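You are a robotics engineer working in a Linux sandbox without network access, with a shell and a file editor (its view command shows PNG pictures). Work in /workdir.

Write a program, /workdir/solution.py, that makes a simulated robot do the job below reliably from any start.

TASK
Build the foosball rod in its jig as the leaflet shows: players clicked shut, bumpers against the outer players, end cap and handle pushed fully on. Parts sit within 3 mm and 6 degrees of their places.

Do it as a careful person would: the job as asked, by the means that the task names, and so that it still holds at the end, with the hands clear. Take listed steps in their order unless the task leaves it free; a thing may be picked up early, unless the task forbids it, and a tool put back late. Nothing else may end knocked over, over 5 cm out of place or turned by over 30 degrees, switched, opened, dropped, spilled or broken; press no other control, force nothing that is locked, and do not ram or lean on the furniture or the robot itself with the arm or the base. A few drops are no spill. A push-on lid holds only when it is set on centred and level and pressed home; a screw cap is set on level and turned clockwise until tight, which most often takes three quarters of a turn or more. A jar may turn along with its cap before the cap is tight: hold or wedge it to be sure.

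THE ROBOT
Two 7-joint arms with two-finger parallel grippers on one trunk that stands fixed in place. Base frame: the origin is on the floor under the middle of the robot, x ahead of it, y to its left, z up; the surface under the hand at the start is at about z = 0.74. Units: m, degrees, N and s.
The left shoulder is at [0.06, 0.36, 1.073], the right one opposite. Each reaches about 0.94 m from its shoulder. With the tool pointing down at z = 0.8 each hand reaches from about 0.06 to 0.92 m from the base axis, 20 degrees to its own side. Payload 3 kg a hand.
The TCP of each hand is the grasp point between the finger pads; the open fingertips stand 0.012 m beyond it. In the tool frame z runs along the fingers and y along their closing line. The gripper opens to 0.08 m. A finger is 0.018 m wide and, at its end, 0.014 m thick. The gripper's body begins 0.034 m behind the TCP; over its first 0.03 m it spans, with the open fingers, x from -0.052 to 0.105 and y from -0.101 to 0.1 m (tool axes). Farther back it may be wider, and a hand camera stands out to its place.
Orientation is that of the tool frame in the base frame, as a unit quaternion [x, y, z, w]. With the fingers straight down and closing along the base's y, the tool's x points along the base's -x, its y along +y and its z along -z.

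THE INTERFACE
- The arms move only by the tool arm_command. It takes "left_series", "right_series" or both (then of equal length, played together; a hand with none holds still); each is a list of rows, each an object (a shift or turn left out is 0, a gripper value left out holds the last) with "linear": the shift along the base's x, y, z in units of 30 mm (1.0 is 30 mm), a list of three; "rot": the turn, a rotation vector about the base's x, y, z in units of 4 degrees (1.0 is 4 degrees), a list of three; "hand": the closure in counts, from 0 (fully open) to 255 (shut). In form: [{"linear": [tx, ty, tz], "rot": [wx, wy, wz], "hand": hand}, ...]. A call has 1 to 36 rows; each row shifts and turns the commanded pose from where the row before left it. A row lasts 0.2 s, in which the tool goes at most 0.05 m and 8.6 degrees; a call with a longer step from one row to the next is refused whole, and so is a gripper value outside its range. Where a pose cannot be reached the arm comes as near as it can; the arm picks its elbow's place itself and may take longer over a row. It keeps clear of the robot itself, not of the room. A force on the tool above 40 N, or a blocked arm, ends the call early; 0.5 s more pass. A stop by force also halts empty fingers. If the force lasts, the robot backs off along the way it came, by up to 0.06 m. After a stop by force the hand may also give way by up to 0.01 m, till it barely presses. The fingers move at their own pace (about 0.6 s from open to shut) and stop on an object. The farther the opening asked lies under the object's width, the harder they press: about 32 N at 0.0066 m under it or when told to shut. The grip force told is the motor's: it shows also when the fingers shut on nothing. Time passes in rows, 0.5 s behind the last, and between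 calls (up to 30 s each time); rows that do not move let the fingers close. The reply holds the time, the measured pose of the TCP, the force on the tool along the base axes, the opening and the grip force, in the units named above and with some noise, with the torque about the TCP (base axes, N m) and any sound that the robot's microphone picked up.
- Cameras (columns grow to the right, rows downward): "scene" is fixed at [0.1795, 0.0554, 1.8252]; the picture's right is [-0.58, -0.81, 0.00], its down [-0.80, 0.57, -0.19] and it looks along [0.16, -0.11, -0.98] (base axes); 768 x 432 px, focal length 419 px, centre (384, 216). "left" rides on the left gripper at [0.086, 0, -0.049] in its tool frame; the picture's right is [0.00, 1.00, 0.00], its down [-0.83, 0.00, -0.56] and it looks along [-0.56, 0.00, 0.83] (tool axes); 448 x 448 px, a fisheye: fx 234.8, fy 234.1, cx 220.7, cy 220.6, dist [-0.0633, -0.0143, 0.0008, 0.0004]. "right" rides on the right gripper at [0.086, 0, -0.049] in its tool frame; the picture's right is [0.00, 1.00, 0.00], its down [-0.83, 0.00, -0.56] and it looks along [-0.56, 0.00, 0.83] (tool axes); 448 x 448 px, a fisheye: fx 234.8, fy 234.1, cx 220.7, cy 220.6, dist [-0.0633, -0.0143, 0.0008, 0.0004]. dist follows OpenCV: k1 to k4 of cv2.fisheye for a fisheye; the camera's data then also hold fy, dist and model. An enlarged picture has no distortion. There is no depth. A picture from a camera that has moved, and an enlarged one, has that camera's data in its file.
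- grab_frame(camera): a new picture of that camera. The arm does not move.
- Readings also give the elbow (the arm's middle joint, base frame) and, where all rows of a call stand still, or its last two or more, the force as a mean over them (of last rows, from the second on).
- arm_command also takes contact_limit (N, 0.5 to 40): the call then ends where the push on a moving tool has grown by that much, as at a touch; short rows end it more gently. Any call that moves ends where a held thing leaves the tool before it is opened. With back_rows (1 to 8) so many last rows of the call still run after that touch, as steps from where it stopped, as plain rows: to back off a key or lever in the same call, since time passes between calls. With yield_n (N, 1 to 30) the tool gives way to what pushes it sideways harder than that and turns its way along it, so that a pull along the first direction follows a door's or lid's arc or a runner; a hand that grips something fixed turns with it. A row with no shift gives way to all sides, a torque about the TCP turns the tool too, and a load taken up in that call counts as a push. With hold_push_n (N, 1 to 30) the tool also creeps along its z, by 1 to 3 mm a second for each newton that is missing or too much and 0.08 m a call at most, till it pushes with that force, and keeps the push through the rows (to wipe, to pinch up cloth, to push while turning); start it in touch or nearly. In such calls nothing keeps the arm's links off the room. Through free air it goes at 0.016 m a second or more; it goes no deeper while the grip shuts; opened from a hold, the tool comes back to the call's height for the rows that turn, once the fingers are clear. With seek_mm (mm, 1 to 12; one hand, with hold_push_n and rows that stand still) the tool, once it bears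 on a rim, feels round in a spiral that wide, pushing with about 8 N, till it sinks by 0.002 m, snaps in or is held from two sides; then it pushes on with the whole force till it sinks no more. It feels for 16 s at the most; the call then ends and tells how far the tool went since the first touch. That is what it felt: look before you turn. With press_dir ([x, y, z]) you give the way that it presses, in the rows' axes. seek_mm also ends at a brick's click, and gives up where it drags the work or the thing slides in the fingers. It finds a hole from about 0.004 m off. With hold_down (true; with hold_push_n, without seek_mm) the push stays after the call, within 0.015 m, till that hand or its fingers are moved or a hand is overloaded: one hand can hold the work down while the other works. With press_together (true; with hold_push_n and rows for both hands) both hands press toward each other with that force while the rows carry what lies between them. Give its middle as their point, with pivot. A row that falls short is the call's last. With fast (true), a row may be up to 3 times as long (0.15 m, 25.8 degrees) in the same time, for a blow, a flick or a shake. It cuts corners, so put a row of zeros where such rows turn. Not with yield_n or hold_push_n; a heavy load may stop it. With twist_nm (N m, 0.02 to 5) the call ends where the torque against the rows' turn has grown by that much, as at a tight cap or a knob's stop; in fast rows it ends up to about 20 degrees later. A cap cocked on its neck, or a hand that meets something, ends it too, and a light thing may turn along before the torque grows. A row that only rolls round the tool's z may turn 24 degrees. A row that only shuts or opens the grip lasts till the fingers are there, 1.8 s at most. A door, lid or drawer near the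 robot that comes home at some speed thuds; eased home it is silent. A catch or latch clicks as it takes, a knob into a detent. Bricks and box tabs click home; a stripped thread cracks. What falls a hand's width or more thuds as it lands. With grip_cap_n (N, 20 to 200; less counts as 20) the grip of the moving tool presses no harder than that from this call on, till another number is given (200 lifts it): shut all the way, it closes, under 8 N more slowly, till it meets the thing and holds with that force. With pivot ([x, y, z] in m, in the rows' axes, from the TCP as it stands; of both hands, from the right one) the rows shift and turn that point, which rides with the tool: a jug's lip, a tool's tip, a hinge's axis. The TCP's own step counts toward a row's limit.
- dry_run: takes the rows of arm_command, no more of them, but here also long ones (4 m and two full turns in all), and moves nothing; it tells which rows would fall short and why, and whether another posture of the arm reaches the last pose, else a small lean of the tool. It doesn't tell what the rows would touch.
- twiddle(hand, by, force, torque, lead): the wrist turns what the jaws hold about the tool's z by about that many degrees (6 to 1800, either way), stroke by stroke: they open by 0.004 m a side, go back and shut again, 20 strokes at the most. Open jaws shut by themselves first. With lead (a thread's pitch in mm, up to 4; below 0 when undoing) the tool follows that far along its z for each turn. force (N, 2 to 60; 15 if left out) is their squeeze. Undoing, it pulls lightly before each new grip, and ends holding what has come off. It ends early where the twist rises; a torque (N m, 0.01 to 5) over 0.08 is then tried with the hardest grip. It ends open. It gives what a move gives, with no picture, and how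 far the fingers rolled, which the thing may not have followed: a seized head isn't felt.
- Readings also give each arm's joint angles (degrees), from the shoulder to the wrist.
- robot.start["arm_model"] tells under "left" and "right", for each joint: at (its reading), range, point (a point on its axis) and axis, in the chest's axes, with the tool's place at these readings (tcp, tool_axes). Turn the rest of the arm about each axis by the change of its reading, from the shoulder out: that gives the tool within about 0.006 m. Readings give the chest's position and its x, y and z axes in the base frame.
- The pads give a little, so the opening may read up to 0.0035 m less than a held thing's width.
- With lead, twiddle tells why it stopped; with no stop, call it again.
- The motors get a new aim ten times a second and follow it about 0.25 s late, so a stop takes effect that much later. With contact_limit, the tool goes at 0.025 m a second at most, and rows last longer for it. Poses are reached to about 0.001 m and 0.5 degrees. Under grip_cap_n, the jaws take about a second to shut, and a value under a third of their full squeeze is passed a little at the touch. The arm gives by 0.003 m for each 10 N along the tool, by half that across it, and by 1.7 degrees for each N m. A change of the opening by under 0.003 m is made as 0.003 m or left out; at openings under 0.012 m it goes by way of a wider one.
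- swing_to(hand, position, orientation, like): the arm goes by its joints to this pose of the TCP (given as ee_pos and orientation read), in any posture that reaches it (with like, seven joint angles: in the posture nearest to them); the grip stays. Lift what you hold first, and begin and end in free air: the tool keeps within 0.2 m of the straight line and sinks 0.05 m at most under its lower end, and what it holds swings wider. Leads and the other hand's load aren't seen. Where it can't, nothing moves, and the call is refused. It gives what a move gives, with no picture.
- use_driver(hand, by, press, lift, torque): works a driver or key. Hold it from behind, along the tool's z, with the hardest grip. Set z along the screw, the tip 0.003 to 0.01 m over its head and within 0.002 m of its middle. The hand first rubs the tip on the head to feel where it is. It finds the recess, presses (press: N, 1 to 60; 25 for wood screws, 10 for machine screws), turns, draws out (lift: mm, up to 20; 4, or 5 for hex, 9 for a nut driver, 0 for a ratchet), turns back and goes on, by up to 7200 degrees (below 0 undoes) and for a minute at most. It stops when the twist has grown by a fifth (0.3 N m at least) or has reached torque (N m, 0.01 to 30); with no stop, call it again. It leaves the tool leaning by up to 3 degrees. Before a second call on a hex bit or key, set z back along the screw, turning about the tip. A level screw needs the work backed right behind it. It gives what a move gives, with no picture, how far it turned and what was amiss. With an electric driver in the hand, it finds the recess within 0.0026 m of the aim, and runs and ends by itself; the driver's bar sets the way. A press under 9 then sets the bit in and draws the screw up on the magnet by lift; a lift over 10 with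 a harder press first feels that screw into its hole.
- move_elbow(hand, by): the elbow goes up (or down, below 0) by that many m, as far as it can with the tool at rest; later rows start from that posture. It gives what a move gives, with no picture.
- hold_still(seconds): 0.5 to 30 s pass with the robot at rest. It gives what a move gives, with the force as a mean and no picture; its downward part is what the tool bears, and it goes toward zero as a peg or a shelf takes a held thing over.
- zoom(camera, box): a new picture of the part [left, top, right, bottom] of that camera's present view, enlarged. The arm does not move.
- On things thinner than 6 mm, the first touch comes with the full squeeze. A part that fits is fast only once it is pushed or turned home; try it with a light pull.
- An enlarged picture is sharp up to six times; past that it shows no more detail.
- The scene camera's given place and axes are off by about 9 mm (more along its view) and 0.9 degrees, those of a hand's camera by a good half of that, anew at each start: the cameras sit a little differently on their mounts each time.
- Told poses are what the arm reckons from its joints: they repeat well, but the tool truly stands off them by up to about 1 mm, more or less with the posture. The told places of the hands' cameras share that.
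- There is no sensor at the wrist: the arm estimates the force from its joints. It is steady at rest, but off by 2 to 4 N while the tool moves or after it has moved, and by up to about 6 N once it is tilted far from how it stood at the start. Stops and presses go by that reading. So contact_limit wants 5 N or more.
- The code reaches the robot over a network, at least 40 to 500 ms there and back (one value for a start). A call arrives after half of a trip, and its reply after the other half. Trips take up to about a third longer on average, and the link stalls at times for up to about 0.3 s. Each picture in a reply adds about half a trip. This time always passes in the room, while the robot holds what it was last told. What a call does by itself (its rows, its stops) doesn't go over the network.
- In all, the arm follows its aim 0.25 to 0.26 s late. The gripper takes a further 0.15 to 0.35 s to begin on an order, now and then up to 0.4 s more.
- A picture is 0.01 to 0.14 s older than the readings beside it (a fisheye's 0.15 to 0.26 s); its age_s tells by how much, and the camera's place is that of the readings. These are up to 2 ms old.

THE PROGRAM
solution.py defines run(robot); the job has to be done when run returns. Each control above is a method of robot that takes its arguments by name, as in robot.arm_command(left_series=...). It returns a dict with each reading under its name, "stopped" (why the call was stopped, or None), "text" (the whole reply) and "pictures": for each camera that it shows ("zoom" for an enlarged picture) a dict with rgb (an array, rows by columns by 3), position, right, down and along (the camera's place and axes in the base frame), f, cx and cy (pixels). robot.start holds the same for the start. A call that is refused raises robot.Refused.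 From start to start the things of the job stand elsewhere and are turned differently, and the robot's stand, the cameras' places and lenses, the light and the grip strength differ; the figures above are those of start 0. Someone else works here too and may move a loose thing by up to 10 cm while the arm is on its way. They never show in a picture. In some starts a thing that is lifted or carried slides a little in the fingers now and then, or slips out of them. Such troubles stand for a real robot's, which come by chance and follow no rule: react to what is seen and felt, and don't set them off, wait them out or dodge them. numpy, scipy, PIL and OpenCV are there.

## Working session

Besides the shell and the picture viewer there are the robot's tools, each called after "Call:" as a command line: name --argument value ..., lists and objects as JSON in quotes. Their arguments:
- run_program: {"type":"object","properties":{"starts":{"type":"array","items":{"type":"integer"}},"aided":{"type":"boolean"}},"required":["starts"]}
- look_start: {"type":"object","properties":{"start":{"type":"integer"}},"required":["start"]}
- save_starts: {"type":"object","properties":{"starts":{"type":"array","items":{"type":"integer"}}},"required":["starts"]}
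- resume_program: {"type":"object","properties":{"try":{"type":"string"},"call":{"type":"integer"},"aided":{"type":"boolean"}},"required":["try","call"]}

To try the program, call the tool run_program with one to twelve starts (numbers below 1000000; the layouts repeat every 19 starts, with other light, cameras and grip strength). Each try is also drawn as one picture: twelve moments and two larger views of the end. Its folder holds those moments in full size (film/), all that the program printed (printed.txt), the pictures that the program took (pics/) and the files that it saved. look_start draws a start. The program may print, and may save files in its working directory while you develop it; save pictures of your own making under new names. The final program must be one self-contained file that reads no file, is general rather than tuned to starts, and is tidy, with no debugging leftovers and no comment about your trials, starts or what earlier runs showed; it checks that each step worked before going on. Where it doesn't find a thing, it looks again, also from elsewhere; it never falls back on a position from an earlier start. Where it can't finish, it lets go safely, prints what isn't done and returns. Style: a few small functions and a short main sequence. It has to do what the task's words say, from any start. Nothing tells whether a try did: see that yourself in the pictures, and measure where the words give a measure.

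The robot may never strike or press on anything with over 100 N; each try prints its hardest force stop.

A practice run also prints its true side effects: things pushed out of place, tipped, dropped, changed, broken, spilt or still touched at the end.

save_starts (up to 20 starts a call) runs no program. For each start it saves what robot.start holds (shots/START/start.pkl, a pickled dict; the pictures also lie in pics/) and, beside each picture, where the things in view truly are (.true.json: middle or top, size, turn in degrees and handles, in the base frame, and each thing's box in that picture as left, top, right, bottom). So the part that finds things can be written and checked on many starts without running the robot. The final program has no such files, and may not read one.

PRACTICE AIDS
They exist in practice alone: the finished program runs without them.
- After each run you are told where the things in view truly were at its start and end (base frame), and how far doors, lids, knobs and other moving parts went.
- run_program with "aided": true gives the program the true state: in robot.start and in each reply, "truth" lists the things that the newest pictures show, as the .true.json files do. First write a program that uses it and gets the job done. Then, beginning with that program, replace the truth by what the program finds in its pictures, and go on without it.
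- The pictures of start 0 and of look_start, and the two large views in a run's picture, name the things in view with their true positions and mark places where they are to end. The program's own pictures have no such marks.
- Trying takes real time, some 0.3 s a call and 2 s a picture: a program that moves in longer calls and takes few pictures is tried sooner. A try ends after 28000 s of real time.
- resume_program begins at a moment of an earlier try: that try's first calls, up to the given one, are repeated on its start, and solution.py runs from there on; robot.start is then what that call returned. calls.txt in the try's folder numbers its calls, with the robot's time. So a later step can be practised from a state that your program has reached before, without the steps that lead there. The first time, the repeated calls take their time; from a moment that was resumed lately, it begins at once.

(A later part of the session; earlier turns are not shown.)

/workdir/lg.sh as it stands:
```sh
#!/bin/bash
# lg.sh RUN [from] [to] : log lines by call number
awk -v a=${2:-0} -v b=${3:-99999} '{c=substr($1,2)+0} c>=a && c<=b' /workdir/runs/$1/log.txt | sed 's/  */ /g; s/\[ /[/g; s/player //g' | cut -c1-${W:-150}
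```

```bash
cd /workdir && cat dev/bench.py
```

```text
TELLTALE = {BACK: "green", FRONT: "green", BUMPER: "black", CAP: "yellow", HANDLE: "red"}
COUNTS = {BACK: 3, FRONT: 3, BUMPER: 2, CAP: 1, HANDLE: 1}
KINDS = ((FRONT, 9, range(0, 360, 10), 0.33), (HANDLE, 19, range(0, 180, 10), 0.5),  # shape, height, yaws, least share
         (CAP, 14, range(0, 180, 15), 0.5), (BUMPER, 16, range(0, 180, 15), 0.55))
STUBBY = [(yaw, 0, 0) for yaw in range(0, 180, 30)] + [(0, 90, 0)]  # yaw, pitch and roll of the ways to lie
LIES = {HALF_PLAYER: [(0, 0, 0), (0, 0, 20), (0, 0, -20), (0, 0, 90), (0, 15, 0), (0, -15, 0)],
        BUMPER: STUBBY, CAP: STUBBY + [(0, -90, 0)], HANDLE: [(0, 0, 0), (180, 0, 0), (0, 12, 0), (0, -12, 0)]}


class Thing:
    """A shape at a place. It is sure while nothing can have changed the way it lies."""

    def __init__(self, shape, frame):
        self.shape, self.frame, self.sure = shape, frame, False

    @property
    def stray(self):
        return self.shape is not self.shape.kind

    @property
    def points(self):
        return apply(self.frame, self.shape.skin[0])

    @property
    def middle(self):
        return self.points.mean(axis=0)

    def covers(self, other):
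        """Whether the other thing lies partly in this one's place."""
        return (self.shape.top(apply(inv(self.frame), other.points[::5])[:, :2])[0] != "").mean() > 0.15

    def range(self, view):
        """How far off the thing seems in a view, its slant counted in."""
        line = (view.frame - self.frame)[:3, 3]
        return line @ line / line[2]

    def visible(self, view):
        return view.values(view.clear, self.points).mean()

    def plain_in(self, view):
        return self.range(view) < 0.4 and self.visible(view) > 0.75

    def shows(self, view, maps, colour=None):
        """How well the thing shows one of its colours in a set of the view's maps."""
        colour = colour or TELLTALE[self.shape.kind]
        points = self.points[self.shape.skin[1] == colour]
        clear = view.values(view.clear, points)
        return (view.values(maps[colour], points) * clear).sum() / (clear.sum() + 5)

    def explain(self, views):
        """Keep the thing from being taken for something else."""
        for view in views:
            colours = ["wood"] if "wood" in self.shape.colours else view.maps
            view.blank([view.unexplained[colour] for colour in colours], self.shape, self.frame, 3)
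            if self.shape is ROD:
                view.hide(ROD, self.frame)


class Relief:
    """The heights of a set of things over the table, widened by a margin (mm)."""

    def __init__(self, things, margin):
        self.heights = np.full((650, 1200), TABLE, np.float32)
        for thing in things:
            points = thing.points
            np.maximum.at(self.heights, self.cells(points), points[:, 2] + 2 * MM)
        self.heights = cv2.dilate(self.heights, np.ones((margin + 1,) * 2, np.uint8))

    @staticmethod
    def cells(points):
        return tuple(np.clip((points[:, :2] + [0, 1.2]) / (2 * MM), 0, [649, 1199]).astype(int).T)

    def clears(self, frame, points):
        """Whether points, given in a frame, lie above everything."""
        points = apply(frame, points)
        return (points[:, 2] >= self.heights[self.cells(points)]).all()


def sheet(low, high, z):
    """Points all over a level rectangle given in mm."""
    return np.insert(grid(low, np.add(high, 0.1), 3), 2, z, axis=1) * MM


@lru_cache(None)
def underside(width, opening):
    """Points on the lower faces of a hand that shuts from an opening to a width (mm)."""
    outer = opening / 2 + 14.5
    finger = np.vstack([sheet((-9, -outer), (9, -width / 2 - 4), -12), sheet((-9, -outer - 6), (9, -outer), 12),
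                        sheet((-9, -outer - 12), (9, -outer - 6), 19)])
    return np.vstack([finger, finger * [1, -1, 1], sheet((-24, -102), (24, 102), 32),
                      sheet((-105, -36), (54, 36), 38), *(sheet((54, -50), (54, 50), z) for z in range(65, 200, 8))])


def footprint(shape, margin, z):
    """Points on a level rectangle round a shape, z (mm) above its bottom."""
    return sheet(shape.low[:2] / MM - margin, shape.high[:2] / MM + margin, shape.low[2] / MM + z)


class Bench:
    """The map of the table: the fixed things, the loose parts, and the parts that are built in."""

    def __init__(self, jig):
        self.jig, self.fixed, self.loose, self.built, self.rod = jig, [Thing(JIG, jig)], [], [], None
        self.lost_at = pose(0.17) @ jig  # where a missing part is looked for first

    def parts(self, shape):
        return [thing for thing in self.loose if thing.shape is shape]

    def missing(self, *left_out):
        return [shape for shape in COUNTS if sum(thing.shape.kind is shape for thing in self.others(*left_out)) < COUNTS[shape]]

    def lacks(self, shape, *left_out):
        """Whether a part of this shape's colour is missing."""
        return TELLTALE[shape] in map(TELLTALE.get, self.missing(*left_out))

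    def lose(self, thing):
        self.loose.remove(thing)
        self.lost_at = thing.frame

    def on_table(self, thing):
        x, y, _ = thing.middle - self.jig[:3, 3]
        return x > -0.195 and abs(y) < 0.625

    def others(self, *things):
        return [thing for thing in (*self.fixed, *self.loose, *self.built, self.rod) if thing not in things]

    def explain(self, views, *left_out):
        """Keep the known things from being taken for others. A back stays in sight where a front may lie on it."""
        for thing in self.others(*left_out):
            if thing.shape is not BACK or not any(other.shape.kind is FRONT and thing.covers(other) for other in left_out):
                thing.explain(views)

    def find_fixtures(self, views):
        """Find the rod on its rest, the leaflet and the parts' rests."""
        self.fixed[0].explain(views)
        frame = search(ROD_REST, views, self.jig, 8 * MM, np.arange(-21, 22, 1.5))[0][1]
        frame, share, _ = refine(ROD_REST, frame, views, (5, 5, 0, 0, 0, 2))
        score, leaflet = find_leaflet([view for view in views if view.frame[0, 2] > 0.5], frame)
        if share < 0.35 or score < 0.5:
            raise Mishap("the rod's rest or the leaflet was not seen")
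        self.rod = Thing(ROD, lifted(frame, 28 * MM))
        self.fixed[1:] = Thing(ROD_REST, frame), Thing(LEAFLET, leaflet)
        self.fixed[1].explain(views)
        for _, frame in search(RESTS[1], views, self.jig, 6 * MM, range(0, 180, 5))[:2]:
            fits = {shape: refine(shape, frame, views, (10, 5, 0, 0, 0, 4), reaches=(8, 5, 3, 2, 1.2)) for shape in RESTS}
            shape = max(fits, key=lambda shape: fits[shape][1])
            self.fixed.append(Thing(shape, fits[shape][0]))

    def rested(self, shape, frame):
        """The frame, level and at the height where the shape lies on what is under most of it."""
        frame = pose(*frame[:2, 3], TABLE, numbers(frame)[3])
        points, tops = apply(frame, shape.skin[0][::7]), TABLE
        for thing in self.fixed + [thing for thing in self.built if thing.shape is BACK]:
            if gap(thing.frame, frame)[0] < 320:
                tops = np.maximum(tops, thing.frame[2, 3] + thing.shape.top(apply(inv(thing.frame), points)[:, :2])[1][:, 2])
        return at_height(frame, np.median(tops) - shape.low[2])

    def fit(self, thing, views):
        """The part that lies about where the thing is, the share of its borders that is confirmed, and its best view."""
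        views = sorted(views, key=lambda view: -thing.visible(view) ** 2 / thing.range(view))[:2]
        shape, guesses = thing.shape, [thing.frame]
        if shape is FRONT:
            shape = FRONT if thing.shows(views[0], views[0].maps, "stripe") > 0.35 else BACK
        else:
            yaw = self.likely_yaw(shape, thing.frame)
            turns = [(numbers(thing.frame)[3] - yaw + 90) % 180 - 90] if shape is HANDLE else (0, -30, 30, -60, 60, 90)
            guesses = [pose(*thing.frame[:3, 3], yaw + turn) for turn in turns]
        fits = [refine(shape, guess, views, (5, 5, 0, 0, 0, 8)) for guess in guesses]
        frame, share, _ = max(fits, key=lambda fit: fit[1] + 0.08 * (gap(fit[0], guesses[0])[1] < 15))
        if gap(frame, self.rested(shape, frame))[0] > 1:
            frame, share, _ = refine(shape, self.rested(shape, frame), views, (5, 5, 0, 0, 0, 8), reaches=(8, 5, 3, 2, 1.2, 0.8))
        return Thing(shape, frame), share, views[0]

    def likely_yaw(self, shape, frame):
        """How a round part would lie: as it did before, else along the nearest rest with its opening towards the jig."""
        for old in self.loose[::-1]:
            if old.shape is shape and gap(old.frame, frame)[0] < 120:
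                return numbers(old.frame)[3]
        rest = min(self.fixed[3:], key=lambda rest: gap(rest.frame, frame)[0]).frame
        return numbers(rest)[3] + 180 * (rest[1, 0] * (frame - self.jig)[1, 3] > 0)

    def detect(self, views, known, keen, shape, height, yaws, least):
        """The parts of a kind that the views show, each with its best view."""
        frames = [thing.frame for thing in known] + [frame for _, frame in search(shape, views, self.jig, height * MM, yaws)]
        guesses = [Thing(shape, self.rested(shape, frame)) for frame in frames]
        fits = [self.fit(guess, views) for guess in guesses
                if any(guess.range(view) < 0.7 and guess.shows(view, view.unexplained) > 0.2 for view in views)]
        for thing, share, view in sorted(fits, key=lambda fit: -fit[1]):
            sought = keen and self.lacks(shape)
            if (share > (0.15 if sought else least) and self.on_table(thing)
                    and thing.visible(view) > 0.4 and thing.shows(view, view.unexplained) > 0.28):
                thing.explain(views)
                yield thing, view

    def observe(self, views, keen=False):
        """Bring the map of the loose parts up to date. A keen look takes even a poor likeness for a missing part."""
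        lying = [thing for thing in self.loose if not thing.stray]
        self.explain(views, *lying)
        for kind in KINDS:
            known = [thing for thing in lying if TELLTALE[thing.shape] == TELLTALE[kind[0]]]
            for thing, view in self.detect(views, known, keen, *kind):
                old = next((old for old in known if old.covers(thing)), None)
                if old is None:
                    self.loose.append(thing)
                    continue
                known.remove(old)
                if thing.plain_in(view):
                    old.shape, old.frame = thing.shape, thing.frame
            for thing in known:
                if any(thing.plain_in(view) and thing.shows(view, view.unexplained) < 0.2 for view in views):
                    self.lose(thing)
                else:
                    thing.explain(views)

    def attitude(self, shape, near, views):
        """The frame of a part that may lie in any way and at any height near a frame, and the share of it confirmed."""
        height, yaws = (9 * MM, range(0, 360, 10)) if shape is HALF_PLAYER else (1.3 * shape.high[2], range(0, 180, 15))
        found = [(score - gap(frame, near)[0] / 500, lifted(frame, level))
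                 for level in np.arange(0, 50, 8) * MM for score, frame in search(shape, views, self.jig, level + height, yaws)]
        guess = max(found, key=lambda candidate: candidate[0])[1]
        lies = [pose(yaw=yaw, pitch=pitch, roll=roll) for yaw, pitch, roll in LIES[shape]]
        fits = [refine(shape, guess @ lifted(lie, -apply(lie, np.vstack(shape.solids))[:, 2].min()), views, (5, 5, 5, 10, 10, 10))
                for lie in lies]
        return max(fits, key=lambda fit: fit[1])[:2]

    def examine(self, thing, views):
        """Find out from close views what a part is and how it lies. A back that is face down rocks on its pegs."""
        shape = thing.shape.kind
        self.explain(views, thing)
        frame, share = self.attitude(HALF_PLAYER if shape in (BACK, FRONT) else shape, thing.frame, views)
        seen = Thing(shape.tipped(inv(levelled(frame)) @ frame), levelled(frame))
        colour, unexplained = np.median([(seen.shows(view, view.maps), seen.shows(view, view.unexplained)) for view in views], axis=0)
        is_another = any(gap(other.frame, frame)[0] < 6 for other in self.loose + self.built if other is not thing)
        if (is_another or share < (0.35 if self.lacks(shape, thing) else 0.55) or not self.on_table(seen)
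                or colour < (0.75 if shape is BUMPER else 0.4) or unexplained < 0.2):
            return self.lose(thing)
        raised = apply(frame, core(shape, -12))[2] - TABLE - (shape.high - shape.low)[2] / 2
        flat = abs(frame[2, 0]) < 0.15 and raised < 8 * MM
        if shape in (BACK, FRONT):
            striped = np.mean([Thing(FRONT, frame).shows(view, view.maps, "stripe") for view in views]) > 0.3
            missing = self.missing(thing)
            shape = FRONT if striped or (FRONT in missing and BACK not in missing) else BACK
            flat = flat and frame[2, 2] > 0.985 and raised < 3 * MM
            if not striped and (shape is FRONT or (not flat and raised < 8 * MM)):
                frame, flat = frame @ pose(z=HALF, roll=180), False
        elif np.cos(np.radians(numbers(frame)[3] - numbers(thing.frame)[3])) < 0:
            frame = frame @ pose(yaw=180)
        thing.shape = shape if flat else shape.tipped(inv(levelled(frame)) @ frame)
        thing.frame = self.rested(shape, frame) if flat else at_height(levelled(frame), max(frame[2, 3], TABLE + MM / 2 - thing.shape.low[2]))
        thing.sure = True


def core(shape, along):
    """The point of a part's centre line at a place (mm) along it."""
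    return apply(shape.tilt, [along * MM, 0, (shape.kind.low + shape.kind.high)[2] / 2])


Grip = namedtuple("Grip", "frame width opening")
Pick = namedtuple("Pick", "arm grip slide")
PLAYER_HOLDS = (-57, 0, 22), (32, 0, 18), (-40, 0, 17), (-22, 0, 25)  # place along the part, turn, width
HOLDS = {BACK: ((2.5, 0, 30), *PLAYER_HOLDS), FRONT: ((18, 0, 30), (2.5, 0, 30), *PLAYER_HOLDS),
         BUMPER: ((-2, 0, 24), (0, 90, 22)), CAP: ((0, 0, 21), (0, 90, 24)), HANDLE: ((0, 0, 30), (-28, 0, 30), (28, 0, 30))}


def grips(shape, for_building):
    """The ways to hold a part, each from deep to shallow. It is built in by its first hold, with the camera behind."""
    is_player = shape.kind in (BACK, FRONT)
    holds, heights = HOLDS[shape.kind], (3, 5.5, 7.8, 10) if is_player else (2.5, 4.5, 6.5)
    if abs(shape.tilt[2, 0]) > 0.8:
        holds, heights = [(0, turn, shape.high[1] * 2 / MM) for turn in range(0, 180, 30)], (11,)
    elif is_player and abs(shape.tilt[2, 2]) < 0.6:
        holds = [(along, turn, 12) for along, turn, _ in holds]
    holds, flips = (holds[:1], (0,)) if for_building else (holds, (0, 180))
    return [[Grip(lifted(pose(*core(shape, along), turn + flip), height * MM), width, width + room)
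             for height in heights if core(shape, along)[2] + (height - 12.8) * MM > shape.low[2]]
            for room in (16, 9) for along, turn, width in holds for flip in flips]


def usual_grip(shape):
    return grips(shape, True)[0][0]


class Room:
    """The room that a set of obstacles leaves to hands and parts. A part may lie under the rod, but under nothing else."""

    def __init__(self, obstacles, margin):
        self.all = Relief(obstacles, margin)
        self.roof = Relief([thing for thing in obstacles if thing.shape is ROD], margin)
        self.walls = Relief([thing for thing in obstacles if thing.shape is not ROD], margin)

    def admits(self, arm, frame, grip):
        """Whether an arm can come down to a part at this frame, and shut or open there."""
        return arm.reaches(frame @ grip.frame) and self.all.clears(frame @ grip.frame, underside(grip.width, grip.opening))

    def slide(self, thing, arm, grip):
        """The shortest level shift after which a part can be lifted, or None."""
        skin = thing.shape.skin[0][::3]
        if self.roof.clears(thing.frame, skin):
            return np.zeros(3)
        sole = np.insert(skin[:, :2], 2, thing.shape.low[2] + 5 * MM, axis=1)
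        for length, yaw in product(range(15, 100, 10), range(0, 360, 30)):
            shift = apply(pose(yaw=yaw), [length * MM, 0, 0])
            way = [pose(*share * shift) @ thing.frame for share in np.linspace(1, 0.15, 10)]
            if self.roof.clears(way[0], skin) and all(
                    self.walls.clears(frame, sole) and self.admits(arm, frame, grip._replace(opening=grip.width)) for frame in way):
                return shift
        return None

    def picks(self, thing, arms, for_building):
        """The ways in which the arms can take a part, the best first."""
        for ways, arm in product(grips(thing.shape, for_building), arms):
            grip = next((grip for grip in ways if self.admits(arm, thing.frame, grip)), None)
            if not grip or (for_building and arm.stretch(thing.frame @ grip.frame) < CRAMPED):
                continue
            if (slide := self.slide(thing, arm, grip)) is not None:
                yield Pick(arm, grip, slide)
```

```bash
cd /workdir && cat dev/vis.py
```

```text
from collections import namedtuple
from contextlib import suppress
from functools import cached_property, lru_cache
from itertools import chain, cycle, islice, product

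import cv2
import numpy as np
from scipy.optimize import least_squares
from scipy.spatial import ConvexHull
from scipy.spatial.transform import Rotation

MM = 0.001
TABLE = 0.74


def pose(x=0.0, y=0.0, z=0.0, yaw=0.0, pitch=0.0, roll=0.0):
    """A 4 x 4 frame from a place in metres and turns in degrees."""
    frame = np.eye(4)
    frame[:3, :3] = Rotation.from_euler("ZYX", [yaw, pitch, roll], degrees=True).as_matrix()
    frame[:3, 3] = x, y, z
    return frame


def nudge(vector):
    """The frame of a small shift and rotation vector."""
    frame = np.eye(4)
    frame[:3, :3] = Rotation.from_rotvec(vector[3:]).as_matrix()
    frame[:3, 3] = vector[:3]
    return frame


def apply(frame, points):
    return np.asarray(points, float) @ frame[:3, :3].T + frame[:3, 3]


inv = np.linalg.inv


def levelled(frame):
    """The frame with the same place and heading that lies level."""
    return pose(*frame[:3, 3], np.degrees(np.arctan2(frame[1, 0], frame[0, 0])))


def grid(low, high, step):
    """Places (x, y) all over a rectangle."""
    return np.mgrid[low[0]:high[0]:step, low[1]:high[1]:step].reshape(2, -1).T


def slab(outline, low, high):
    """Corners of a prism whose outline is given as (x, half width) pairs, in mm."""
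    return np.array([(x, s * w, z) for x, w in outline for s in (-1, 1) for z in (low, high)], float)


def turned(profile, order=(0, 1, 2)):
    """Points of a body of revolution given as (place along the axis, radius) pairs, in mm."""
    angles = np.linspace(0, 2 * np.pi, 20, endpoint=False)
    return np.array([(x, r * np.cos(a), r * np.sin(a)) for x, r in profile for a in angles])[:, order]


class Shape:
    """A thing made of coloured convex solids."""

    def __init__(self, name, *solids, step=1.5, plain=()):
        self.name, self.step, self.plain = name, step * MM, plain
        self.kind, self.tilt = self, np.eye(4)
        self.colours = np.array([colour for colour, _ in solids] + [""])
        self.solids = [points * MM for _, points in solids]
        self.low, self.high = np.vstack(self.solids).min(axis=0), np.vstack(self.solids).max(axis=0)
        self.planes, edges = [], []
        for index, points in enumerate(self.solids):
            hull = ConvexHull(points)
            self.planes.append(np.unique(hull.equations.round(7), axis=0))
            for face, corners in enumerate(hull.simplices):
                for k, other in enumerate(hull.neighbors[face]):
                    if other > face:
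                        a, b = hull.points[np.delete(corners, k)]
                        edges.append([index, *a, *b, *hull.equations[face], *hull.equations[other]])
        self.edges = np.array(edges)

    def tipped(self, tilt):
        """The shape of the same thing when it does not lie as it should."""
        shape = Shape(self.name, *((colour, apply(tilt, solid) / MM) for colour, solid in zip(self.colours, self.solids)))
        shape.kind, shape.tilt = self, tilt
        return shape

    def cast(self, origins, rays):
        """Which solid each ray meets first (-1 for none), and after how many ray lengths."""
        which, depth = np.full(len(rays), -1), np.full(len(rays), np.inf)
        for index, planes in enumerate(self.planes):
            slope = rays @ planes[:, :3].T + 1e-12
            reach = -(origins @ planes[:, :3].T + planes[:, 3]) / slope
            enter = np.where(slope < 0, reach, 0).max(axis=1)
            hit = (enter < np.where(slope > 0, reach, np.inf).min(axis=1)) & (enter < depth)
            which[hit], depth[hit] = index, enter[hit]
        return which, depth

    def top(self, places):
        """The colours and the points of the upper surface over places (x, y); the colour is empty beside the shape."""
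        which, depth = self.cast(np.insert(places, 2, 1, axis=1), np.tile([0, 0, -1], (len(places), 1)))
        return self.colours[which], np.insert(places, 2, 1 - depth, axis=1)

    @cached_property
    def skin(self):
        """Points all over the upper surface, and their colours."""
        colours, points = self.top(grid(self.low[:2] + 0.3 * MM, self.high[:2], 1.5 * MM))
        return points[colours != ""], colours[colours != ""]

    def outline(self, eye):
        """Points on the colour borders seen from the eye, their outward directions and both colours."""
        facing = [self.edges[:, k:k + 4] @ np.append(eye, 1) > 0 for k in (7, 11)]
        edges = self.edges[facing[0] != facing[1]]
        counts = np.ceil(np.linalg.norm(edges[:, 4:7] - edges[:, 1:4], axis=1) / self.step).astype(int)
        edges = np.repeat(edges, counts, axis=0)
        along = edges[:, 4:7] - edges[:, 1:4]
        points = edges[:, 1:4] + along * np.concatenate([(np.arange(n) + 0.5) / n for n in counts])[:, None]
        out = np.cross(along, points - eye)
        out *= (np.sign((out * (edges[:, 7:10] + edges[:, 11:14])).sum(axis=1)) / np.linalg.norm(out, axis=1))[:, None]
        inner, _ = self.cast(eye, points - 0.2 * MM * out - eye)
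        outer, depth = self.cast(eye, points + 0.6 * MM * out - eye)
        inside, outside = self.colours[edges[:, 0].astype(int)], self.colours[outer]
        keep = (self.colours[inner] == inside) & (inside != outside) & (depth > 0.98)
        return points[keep], out[keep], inside[keep], outside[keep]


def ramp(values, zero, one):
    return np.clip((values - zero) / (one - zero), 0, 1)


def colour_maps(rgb):
    """How much each pixel looks like each colour, judged against the grey of the table."""
    logs = np.log(cv2.GaussianBlur(rgb, (0, 0), 0.7) + 4)
    warm, golden = logs[..., 0] - logs[..., 1], logs[..., 1] - logs[..., 2]
    for _ in range(3):
        tint = np.hypot(warm, golden) + (logs[..., 1] < np.log(60))
        grey = tint <= max(0.22, np.percentile(tint, 1))
        warm, golden = warm - np.median(warm[grey]), golden - np.median(golden[grey])
    bright = np.exp(logs.max(axis=2) - np.median(logs.max(axis=2)[grey]))
    wood = ramp(warm, 0.06, 0.18) * ramp(golden, 0.1, 0.26)
    return {
        "green": ramp(-warm, 0.2, 0.6),
        "wood": wood,
        "nest": wood,
        "stripe": ramp(golden + 0.6 * warm, 0.15, 0.5) * ramp(warm, -0.5, -0.2),
        "yellow": ramp(golden - 1.5 * warm, 0.15, 0.4) * ramp(warm, 0.0, 0.1) * ramp(bright, 0.6, 0.9),
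        "red": ramp(warm - golden, -0.05, 0.1) * ramp(warm, 0.2, 0.35),
        "black": ramp(bright, 0.7, 0.45) * ramp(np.hypot(warm, golden), 0.45, 0.25),
    }


def sample(image, spots):
    """The values of an image at a list or a grid of pixel places."""
    grid = spots.reshape(len(spots), -1, 2).astype(np.float32)
    return cv2.remap(image, grid, None, cv2.INTER_LINEAR).reshape(spots.shape[:-1] + image.shape[2:])


class View:
    """A picture of a hand camera, with the camera's frame."""

    def __init__(self, picture, mount):
        self.lens = picture
        self.rgb = picture["rgb"].astype(np.float32)
        self.maps = colour_maps(self.rgb)
        self.unexplained = {colour: image.copy() for colour, image in self.maps.items()}
        rows, columns = np.indices(self.rgb.shape[:2])
        self.clear = ((np.hypot(columns - picture["cx"], rows - picture["cy"]) < 215) & (rows < 385)).astype(np.float32)
        axes = np.column_stack([picture["right"], picture["down"], picture["along"]])
        self.frame = nudge([*picture["position"], *Rotation.from_matrix(axes).as_rotvec()]) @ mount

    def project(self, points):
        """Pixels of points given in the camera's frame."""
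        lens = self.lens
        off_axis = np.hypot(points[..., 0], points[..., 1]) + 1e-12
        angle = np.minimum(np.arctan2(off_axis, points[..., 2]), 1.5)
        radius = angle * np.polyval([*lens["dist"][::-1], 1], angle ** 2)
        return points[..., :2] * (radius / off_axis)[..., None] * [lens["f"], lens["fy"]] + [lens["cx"] - 0.5, lens["cy"] - 0.5]

    def values(self, image, points):
        """What one of the view's maps holds at points given in the base frame."""
        return sample(image, self.project(apply(inv(self.frame), points)))

    def blank(self, images, shape, frame, margin):
        """Wipe a shape out of some of the view's maps."""
        covered = np.zeros(self.clear.shape, np.uint8)
        for index in range(len(shape.solids)):
            edges = shape.edges[shape.edges[:, 0] == index]
            points = np.linspace(edges[:, 1:4], edges[:, 4:7], 6).reshape(-1, 3)
            pixels = self.project(apply(inv(self.frame) @ frame, points))
            cv2.fillConvexPoly(covered, cv2.convexHull(np.rint(pixels).astype(np.int32)), 1)
        covered = cv2.dilate(covered, np.ones((2 * margin + 1,) * 2, np.uint8))
        for image in images:
            image[covered > 0] = 0

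    def hide(self, shape, frame, margin=1):
        """Leave out from now on what a shape covers."""
        self.blank([self.clear], shape, frame, margin)

    def borders(self, shape, placed, reach):
        """Where the colour borders of a shape, placed in the camera's frame, show within reach (m) of their places."""
        points, out, inside, outside = shape.outline(inv(placed)[:3, 3])
        spots = self.project(apply(placed, points))
        seen = sample(self.clear, spots) > 0.5
        if not seen.any():
            return np.zeros((0, 3)), np.zeros((0, 2)), np.zeros((0, 2)), np.zeros(0)
        points, out, inside, outside, spots = (a[seen] for a in (points, out, inside, outside, spots))
        normals = self.project(apply(placed, points + MM * out)) - spots
        scale = np.linalg.norm(normals, axis=1, keepdims=True)
        normals /= scale
        span = np.maximum(reach / MM * scale, 1.5)
        offsets = np.arange(-np.ceil(span.max()) - 2.5, np.ceil(span.max()) + 3, 0.5)
        lines = spots[:, None] + offsets[:, None] * normals[:, None]
        rgb = sample(self.rgb, lines)
        slope = np.linalg.norm(rgb[:, 5:-3] - rgb[:, 3:-5], axis=2)
        change = np.zeros_like(slope)
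        for colour, image in self.maps.items():
            side = (inside == colour).astype(float) - (outside == colour)
            if side.any():
                amount = sample(image, lines)
                change += side[:, None] * (amount[:, :-8] - amount[:, 8:])
        plain = np.isin(inside, shape.plain)
        change[plain] = np.maximum(change[plain], 0.3)
        offsets = offsets[4:-4]
        score = slope * np.clip(change, 0, 0.6) * np.exp(-0.7 * (offsets / span) ** 2) * (abs(offsets) <= span)
        rows, best = np.arange(len(points)), score.argmax(axis=1).clip(1, len(offsets) - 2)
        before, peak, after = (slope[rows, best + k] for k in (-1, 0, 1))
        shift = np.clip((after - before) / np.maximum(2 * (2 * peak - before - after), 1e-3), -1, 1)
        spots = spots + (offsets[best] + 0.5 * shift)[:, None] * normals
        return points, normals, spots, ramp(score[rows, best], 1.0, 8.0)


def refine(shape, frame, views, slack, mount_slack=(0,) * 6, reaches=(5, 3, 2, 1.2, 0.8)):
    """Fit a shape's frame to the views, by the given slack (mm, degrees) along and about its axes.

    Returns the frame, the share of its borders that the views confirm, and the correction of the camera's mount.
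    """
    scale = np.concatenate([slack, mount_slack]) * np.tile([MM] * 3 + [np.radians(1)] * 3, 2)
    state = np.zeros(12)

    def placed(view, state):
        return inv(view.frame @ nudge(state[6:] * scale[6:])) @ frame @ nudge(state[:6] * scale[:6])

    def errors(state):
        return np.concatenate([((view.project(apply(placed(view, state), points)) - spots) * normals).sum(axis=1)
                               for view, (points, normals, spots, _) in zip(views, found)])

    for reach in reaches:
        found = [view.borders(shape, placed(view, state), reach * MM) for view in views]
        trust = np.concatenate([f[3] for f in found])
        base = errors(state)
        slopes = np.column_stack([(errors(state + 1e-3 * e) - base) / 1e-3 if s else 0 * base
                                  for e, s in zip(np.eye(12), scale)])
        step = np.zeros(12)
        for width in np.geomspace(3 * reach, 0.5 * reach + 0.2, 6):
            weights = trust / (1 + ((base + slopes @ step) / width) ** 2) ** 2 * 0.5
            step = np.linalg.solve(slopes.T * weights @ slopes + np.eye(12), -slopes.T * weights @ base - state)
        state += step
    share = (trust * (abs(errors(state)) < 1.2)).sum() / max(len(trust), 20)
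    return frame @ nudge(state[:6] * scale[:6]), share, nudge(state[6:] * scale[6:])


def search(shape, views, table, height, yaws, step=3 * MM):
    """Frames, best first, at which a shape lying flat matches the colours that are not yet explained in the views."""
    plane = apply(table, np.moveaxis(np.mgrid[-0.19:0.42:step, -0.645:0.645:step, height:height + 0.5:1][..., 0], 0, -1))
    colours = [c for c in views[0].maps if c in shape.colours and c not in ("stripe", "nest")]
    maps, total = 0, 1e-3
    for view in views:
        points = apply(inv(view.frame), plane)
        pixels, distance = view.project(points), np.linalg.norm(points, axis=2)
        weight = sample(view.clear, pixels) * (distance < 0.55) / distance ** 8
        maps, total = maps + weight * np.array([sample(view.unexplained[c], pixels) for c in colours]), total + weight
    maps = (maps / total).astype(np.float32)
    radius = int(np.linalg.norm(np.maximum(-shape.low, shape.high)[:2]) / step) + 4
    places = np.mgrid[-radius:radius + 1, -radius:radius + 1].reshape(2, -1).T * step
    labels = shape.top(places)[0].reshape(2 * radius + 1, -1)
    labels[labels == "nest"] = "wood"
    around = cv2.dilate(np.uint8(labels != ""), np.ones((7, 7), np.uint8)) * (labels == "")
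    weights = np.sqrt([(labels == c).sum() for c in colours])
    kernels = [np.float32(((labels == c) / w ** 2 - around / around.sum()) * w / weights.sum()) for c, w in zip(colours, weights)]
    scores = np.zeros((len(yaws), *plane.shape[:2]), np.float32)
    for score, yaw in zip(scores, yaws):
        turn = cv2.getRotationMatrix2D((radius, radius), float(yaw), 1)
        for image, kernel in zip(maps, kernels):
            score += cv2.filter2D(image, -1, cv2.warpAffine(kernel, turn, kernel.shape), borderType=cv2.BORDER_CONSTANT)
    best, turns, found = scores.max(axis=0), scores.argmax(axis=0), []
    while len(found) < 12 and (best.max() > 0.25 or not found):
        cell = np.unravel_index(best.argmax(), best.shape)
        found.append((best[cell], pose(*plane[cell][:2], TABLE, yaws[turns[cell]])))
        best[np.linalg.norm(plane - plane[cell], axis=2) < 0.45 * max(shape.high - shape.low)] = 0
    return found


def find_leaflet(views, rod_rest):
    """The frame of the lower edge of the leaflet, a bright sheet that leans back behind the rod's rest."""
    def border(inset):
        spots = [(inset, y) for y in np.linspace(-0.2, 0.2, 15)]
        spots += [(up, side * (0.21 - inset)) for up in (0.015, 0.035, 0.055, 0.075) for side in (-1, 1)]
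        return [(0.45 * up, y, 0.89 * up + 3 * MM) for up, y in spots]

    places = apply(rod_rest, np.mgrid[0.04:0.22:0.004, -0.25:0.25:0.008, 0:1].reshape(3, -1).T)
    shades = [np.log(cv2.GaussianBlur(view.rgb, (0, 0), 1).sum(axis=2) + 10) for view in views]
    found = []
    for yaw in np.arange(-27, 28, 1.5):
        inner, outer = (places[:, None] + apply(pose(yaw=yaw), border(inset)) for inset in (5 * MM, -5 * MM))
        scores = sum(np.clip(view.values(shade, inner) - view.values(shade, outer), -0.2, 0.2).mean(axis=1)
                     for view, shade in zip(views, shades))
        found.append((scores.max() / (0.2 * len(views)), pose(*places[scores.argmax()], yaw)))
    return max(found, key=lambda candidate: candidate[0])


def player(name, *extras):
    """A player half, with its origin under the groove's middle and its head towards +x."""
    return Shape(name, ("black", slab([(-64, 11), (-51, 11)], 0, 11)), ("green", slab([(-51, 7), (-29, 9)], 0, 11)),
                 ("white", slab([(-29, 11), (-12, 13)], 0, 11)), ("green", slab([(22, 5), (25, 5)], 0, 11)), *extras)


def head(*profile):
    return "green", turned(profile, (1, 2, 0)) + [31, 0, 0]


def channel(name, length, width):
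    """A parts rest: a floor between two rails."""
    rail = slab([(-length / 2, 2), (length / 2, 2)], 0, 7.5)
    return Shape(name, ("wood", slab([(-length / 2, width / 2), (length / 2, width / 2)], 0, 5)),
                 *[("wood", rail + [0, s * (width / 2 - 2), 0]) for s in (-1, 1)], step=2.5)


PITCH, FLOOR, HALF, TIP = 130 * MM, 30 * MM, 11 * MM, 342 * MM
BACK = player("player back", ("green", slab([(-12, 15), (-6, 15)], 0, 11)), ("green", slab([(-6, 15), (6, 15)], 0, 5)),
              ("green", slab([(6, 15), (17, 15), (22, 10)], 0, 11)), head((0, 9), (11, 9)))
FRONT = player("player front", ("green", slab([(-12, 15), (17, 15), (22, 10)], 0, 11)), head((0, 9), (7, 9), (11, 5)),
               *[("stripe", slab([(-10.5, 2.2), (19.5, 2.2)], 11, 11.1) + [0, y, 0]) for y in (-8, 0, 8)])
HALF_PLAYER = player("player half", ("green", slab([(-12, 15), (17, 15), (22, 10)], 0, 11)), head((0, 9), (11, 9)))
BUMPER = Shape("bumper", ("black", turned([(-11, 9.5), (-9, 12), (9, 12), (11, 9.5)])))
CAP = Shape("end cap", ("yellow", turned([(-12, 7), (-9, 10.5), (11, 10.5), (12, 9.5)])))
HANDLE = Shape("handle", ("red", turned([(-47.5, 9.5), (-45, 13), (-39, 15), (10, 15), (33, 14)])),
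               ("red", turned([(33, 14), (41, 15), (46, 15), (47.5, 13.5)])))
ROD = Shape("rod", ("steel", turned([(-289.5, 6), (340, 6), (342, 4.8)], (1, 0, 2))),
            ("black", turned([(-339.5, 6.05), (-289.5, 6.05)], (1, 0, 2))),
            ("steel", turned([(-342, 4.8), (-339.5, 6)], (1, 0, 2))),
            *[("steel", turned([(s * 16, 6), (s * 18, 8.5), (s * 21.5, 8.5)], (1, 0, 2))) for s in (-1, 1)],
            step=2, plain=("steel",))
JIG = Shape("jig", ("wood", slab([(-75.5, 174.5), (51.5, 174.5)], 0, 13.7)),
            *[(colour, slab(outline, low, high) + [0, y, 0]) for y in (-130, 0, 130) for colour, outline, low, high in (
                ("wood", [(-69.5, 16.4), (-50, 16.4)], 13.7, 35.6), ("wood", [(-50, 14), (27, 14)], 13.7, 29.9),
                ("nest", [(-48, 14), (22, 14)], 29.9, 30), ("wood", [(27, 14.4), (45.5, 14.4)], 13.7, 35.6))],
            step=2.5, plain=("nest",))
ROD_REST = Shape("rod rest", ("wood", slab([(-13, 210), (13, 210)], 0, 6)),
                 *[("wood", slab([(-26, 10), (26, 10)], 0, 24) + [0, y, 0]) for y in (-220, 220)], step=3)
RESTS = channel("short rest", 170, 26), channel("long rest", 200, 29)
LEAFLET = Shape("leaflet", *[("paper", slab([(x - 4, 216), (200, 216)], 0, 2 * x + 10)) for x in range(0, 140, 5)])
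```

```bash
cd /workdir && ./lg.sh 065_start66 470 700 | cut -c1-200 | head -70; ls runs/065_start66; sed -n 495,510p runs/065_start66/calls.txt | cut -c1-300
```

```text
[475 734s] fit hold_rod rod d [0.6 0.3 0. -0.2 0. 0. ] share 0.63 err [0.6 -0.9 0. ] yaw -0.4 tilt 90
[477 736s] feel 8 False r left [-0.4 -0.1 0.3] F [-1.6 -0.8 3.3]
[480 739s] fit look_at_load end cap d [-1.9 1.2 0.1 -0. -1. -0. ] share 0.62 err [0.2 -1.9 0.2] yaw -0.9 tilt 90
[480 739s] fit look_at_load end cap d [3.1 1.2 0.7 -0. 0.5 -0. ] share 0.61 err [0.1 -0.9 0.9] yaw -0.9 tilt 90
[480 739s] fit look_at_load end cap d [-6.2 1. -1. -0. -1.8 0. ] share 0.51 err [-0.1 -3.6 -0.9] yaw -0.9 tilt 90
[480 739s] fit thread rod d [1.2 0.1 0. -0.6 0. 0. ] share 0.77 err [1.3 -1.1 1. ] yaw -0.4 tilt 90
[483 744s] feel 10 False l left [-0. -0.1 -0.3] F [-3.1 0.6 -1.2]
[484 745s] feel 10 False l left [-0.7 -0.2 -0.2] F [-2.8 2. -1.3]
[490 752s] take handle [78.7 -393. 20. 62.1 0. 0. ] right grip [0. 0.] open 46 slide [0. 0. 0.]
[496 761s] fit take handle d [-1.3 -1. 0. -0.3 0. 0. ] share 0.52 err [-0.8 -1.7 -0. ] yaw -1.5 tilt 90
[501 767s] feel 8 False r left [-0.1 0.4 0.7] F [-0.7 -2.4 1.9]
[504 770s] note [] stopped in row 2 (right hand): the held thing left the tool; the commanded pose is now the measured one
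[504 770s] PRINT end cap and handle: the part has left the fingers
[504 770s] recover 
[505 771s] note ['heard: thud'] None
[506 772s] note ['heard: thud, thud'] None
[514 784s] still_on end cap True [0. 336. 41.]
[522 800s] examine handle [78.3 -393.7 20. 62.8 0. 0. ] 3 views
[522 800s] -> handle LOST [78.3 -393.7 20. 62.8 0. 0. ] err [803. -3.2 745. ] yaw -43.4 tilt 90
[540 834s] swing right [22. 22. -51. 112. 21. 56. -40.]
[541 836s] swing right [42. 52. -82. 109. 54. 73. -59.]
[545 846s] swing right [22. 23. -52. 112. 22. 56. -40.]
[546 848s] swing right [-25. 15. -1. 113. 0. 53. -26.]
[552 862s] swing right [21. 22. -51. 113. 21. 55. -40.]
[553 863s] swing right [42. 52. -82. 109. 54. 72. -59.]
[557 873s] swing right [22. 22. -51. 112. 21. 56. -40.]
[558 875s] swing right [-25. 15. -1. 113. 1. 53. -26.]
[564 890s] swing right [22. 22. -52. 113. 22. 55. -40.]
[565 891s] swing right [42. 52. -82. 110. 55. 72. -59.]
[571 905s] swing right [22. 22. -52. 113. 21. 56. -40.]
[572 907s] swing right [-25. 14. -1. 113. 0. 53. -26.]
[592 947s] swing left [44. 11. -54. 124. 12. 50. -18.]
[593 949s] swing left [68. 50. -89. 121. 55. 70. -46.]
[597 958s] swing left [45. 11. -55. 124. 12. 50. -18.]
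[598 960s] swing left [-8. 6. -2. 125. 0. 50. -9.]
[602 971s] swing left [44. 11. -54. 125. 12. 50. -18.]
[603 972s] swing left [68. 50. -89. 120. 55. 71. -46.]
[607 982s] swing left [45. 11. -55. 124. 12. 50. -18.]
[608 984s] swing left [-8. 6. -1. 125. 0. 49. -9.]
[612 993s] swing left [44. 11. -55. 124. 11. 50. -18.]
[613 995s] swing left [68. 50. -89. 120. 55. 71. -46.]
[617 1004s] swing left [45. 11. -55. 125. 12. 50. -18.]
[618 1006s] swing left [-8. 6. -2. 125. 0. 49. -10.]
[622 1018s] swing left [44. 10. -55. 125. 12. 49. -18.]
[623 1020s] swing left [68. 50. -89. 121. 55. 70. -46.]
[625 1023s] PRINT end cap and handle: no handle is to be seen
[625 1023s] STEP clearing the hands
[625 1023s] recover 
[633 1034s] swing left [44. 11. -55. 124. 12. 50. -17.]
[634 1037s] swing left [-8. 7. -1. 124. -0. 50. -9.]
[634 1037s] PRINT Not done: end cap and handle
[635 1037s] RESULT 10 worst 1.5 clicks 3 [(-156, 'bumper', 0, 40), (-130, 'back', -12, 38), (-130, 'front', -12, 47), (0, 'back', -12, 38), (0, 'front
[635 1037s] END
calls.txt
film
film.png
log.txt
looks.pkl
pics
printed.txt
solution.py
495 761.3 s arm_command
496 761.4 s grab_frame
497 762.5 s arm_command
498 763.3 s arm_command
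499 764.2 s arm_command
500 765.0 s arm_command
501 766.6 s arm_command
502 767.9 s arm_command
503 768.9 s arm_command
504 770.0 s arm_command
505 771.2 s arm_command
506 772.3 s arm_command
507 773.1 s arm_command
508 774.4 s arm_command
509 775.6 s arm_command
510 776.4 s arm_command
```

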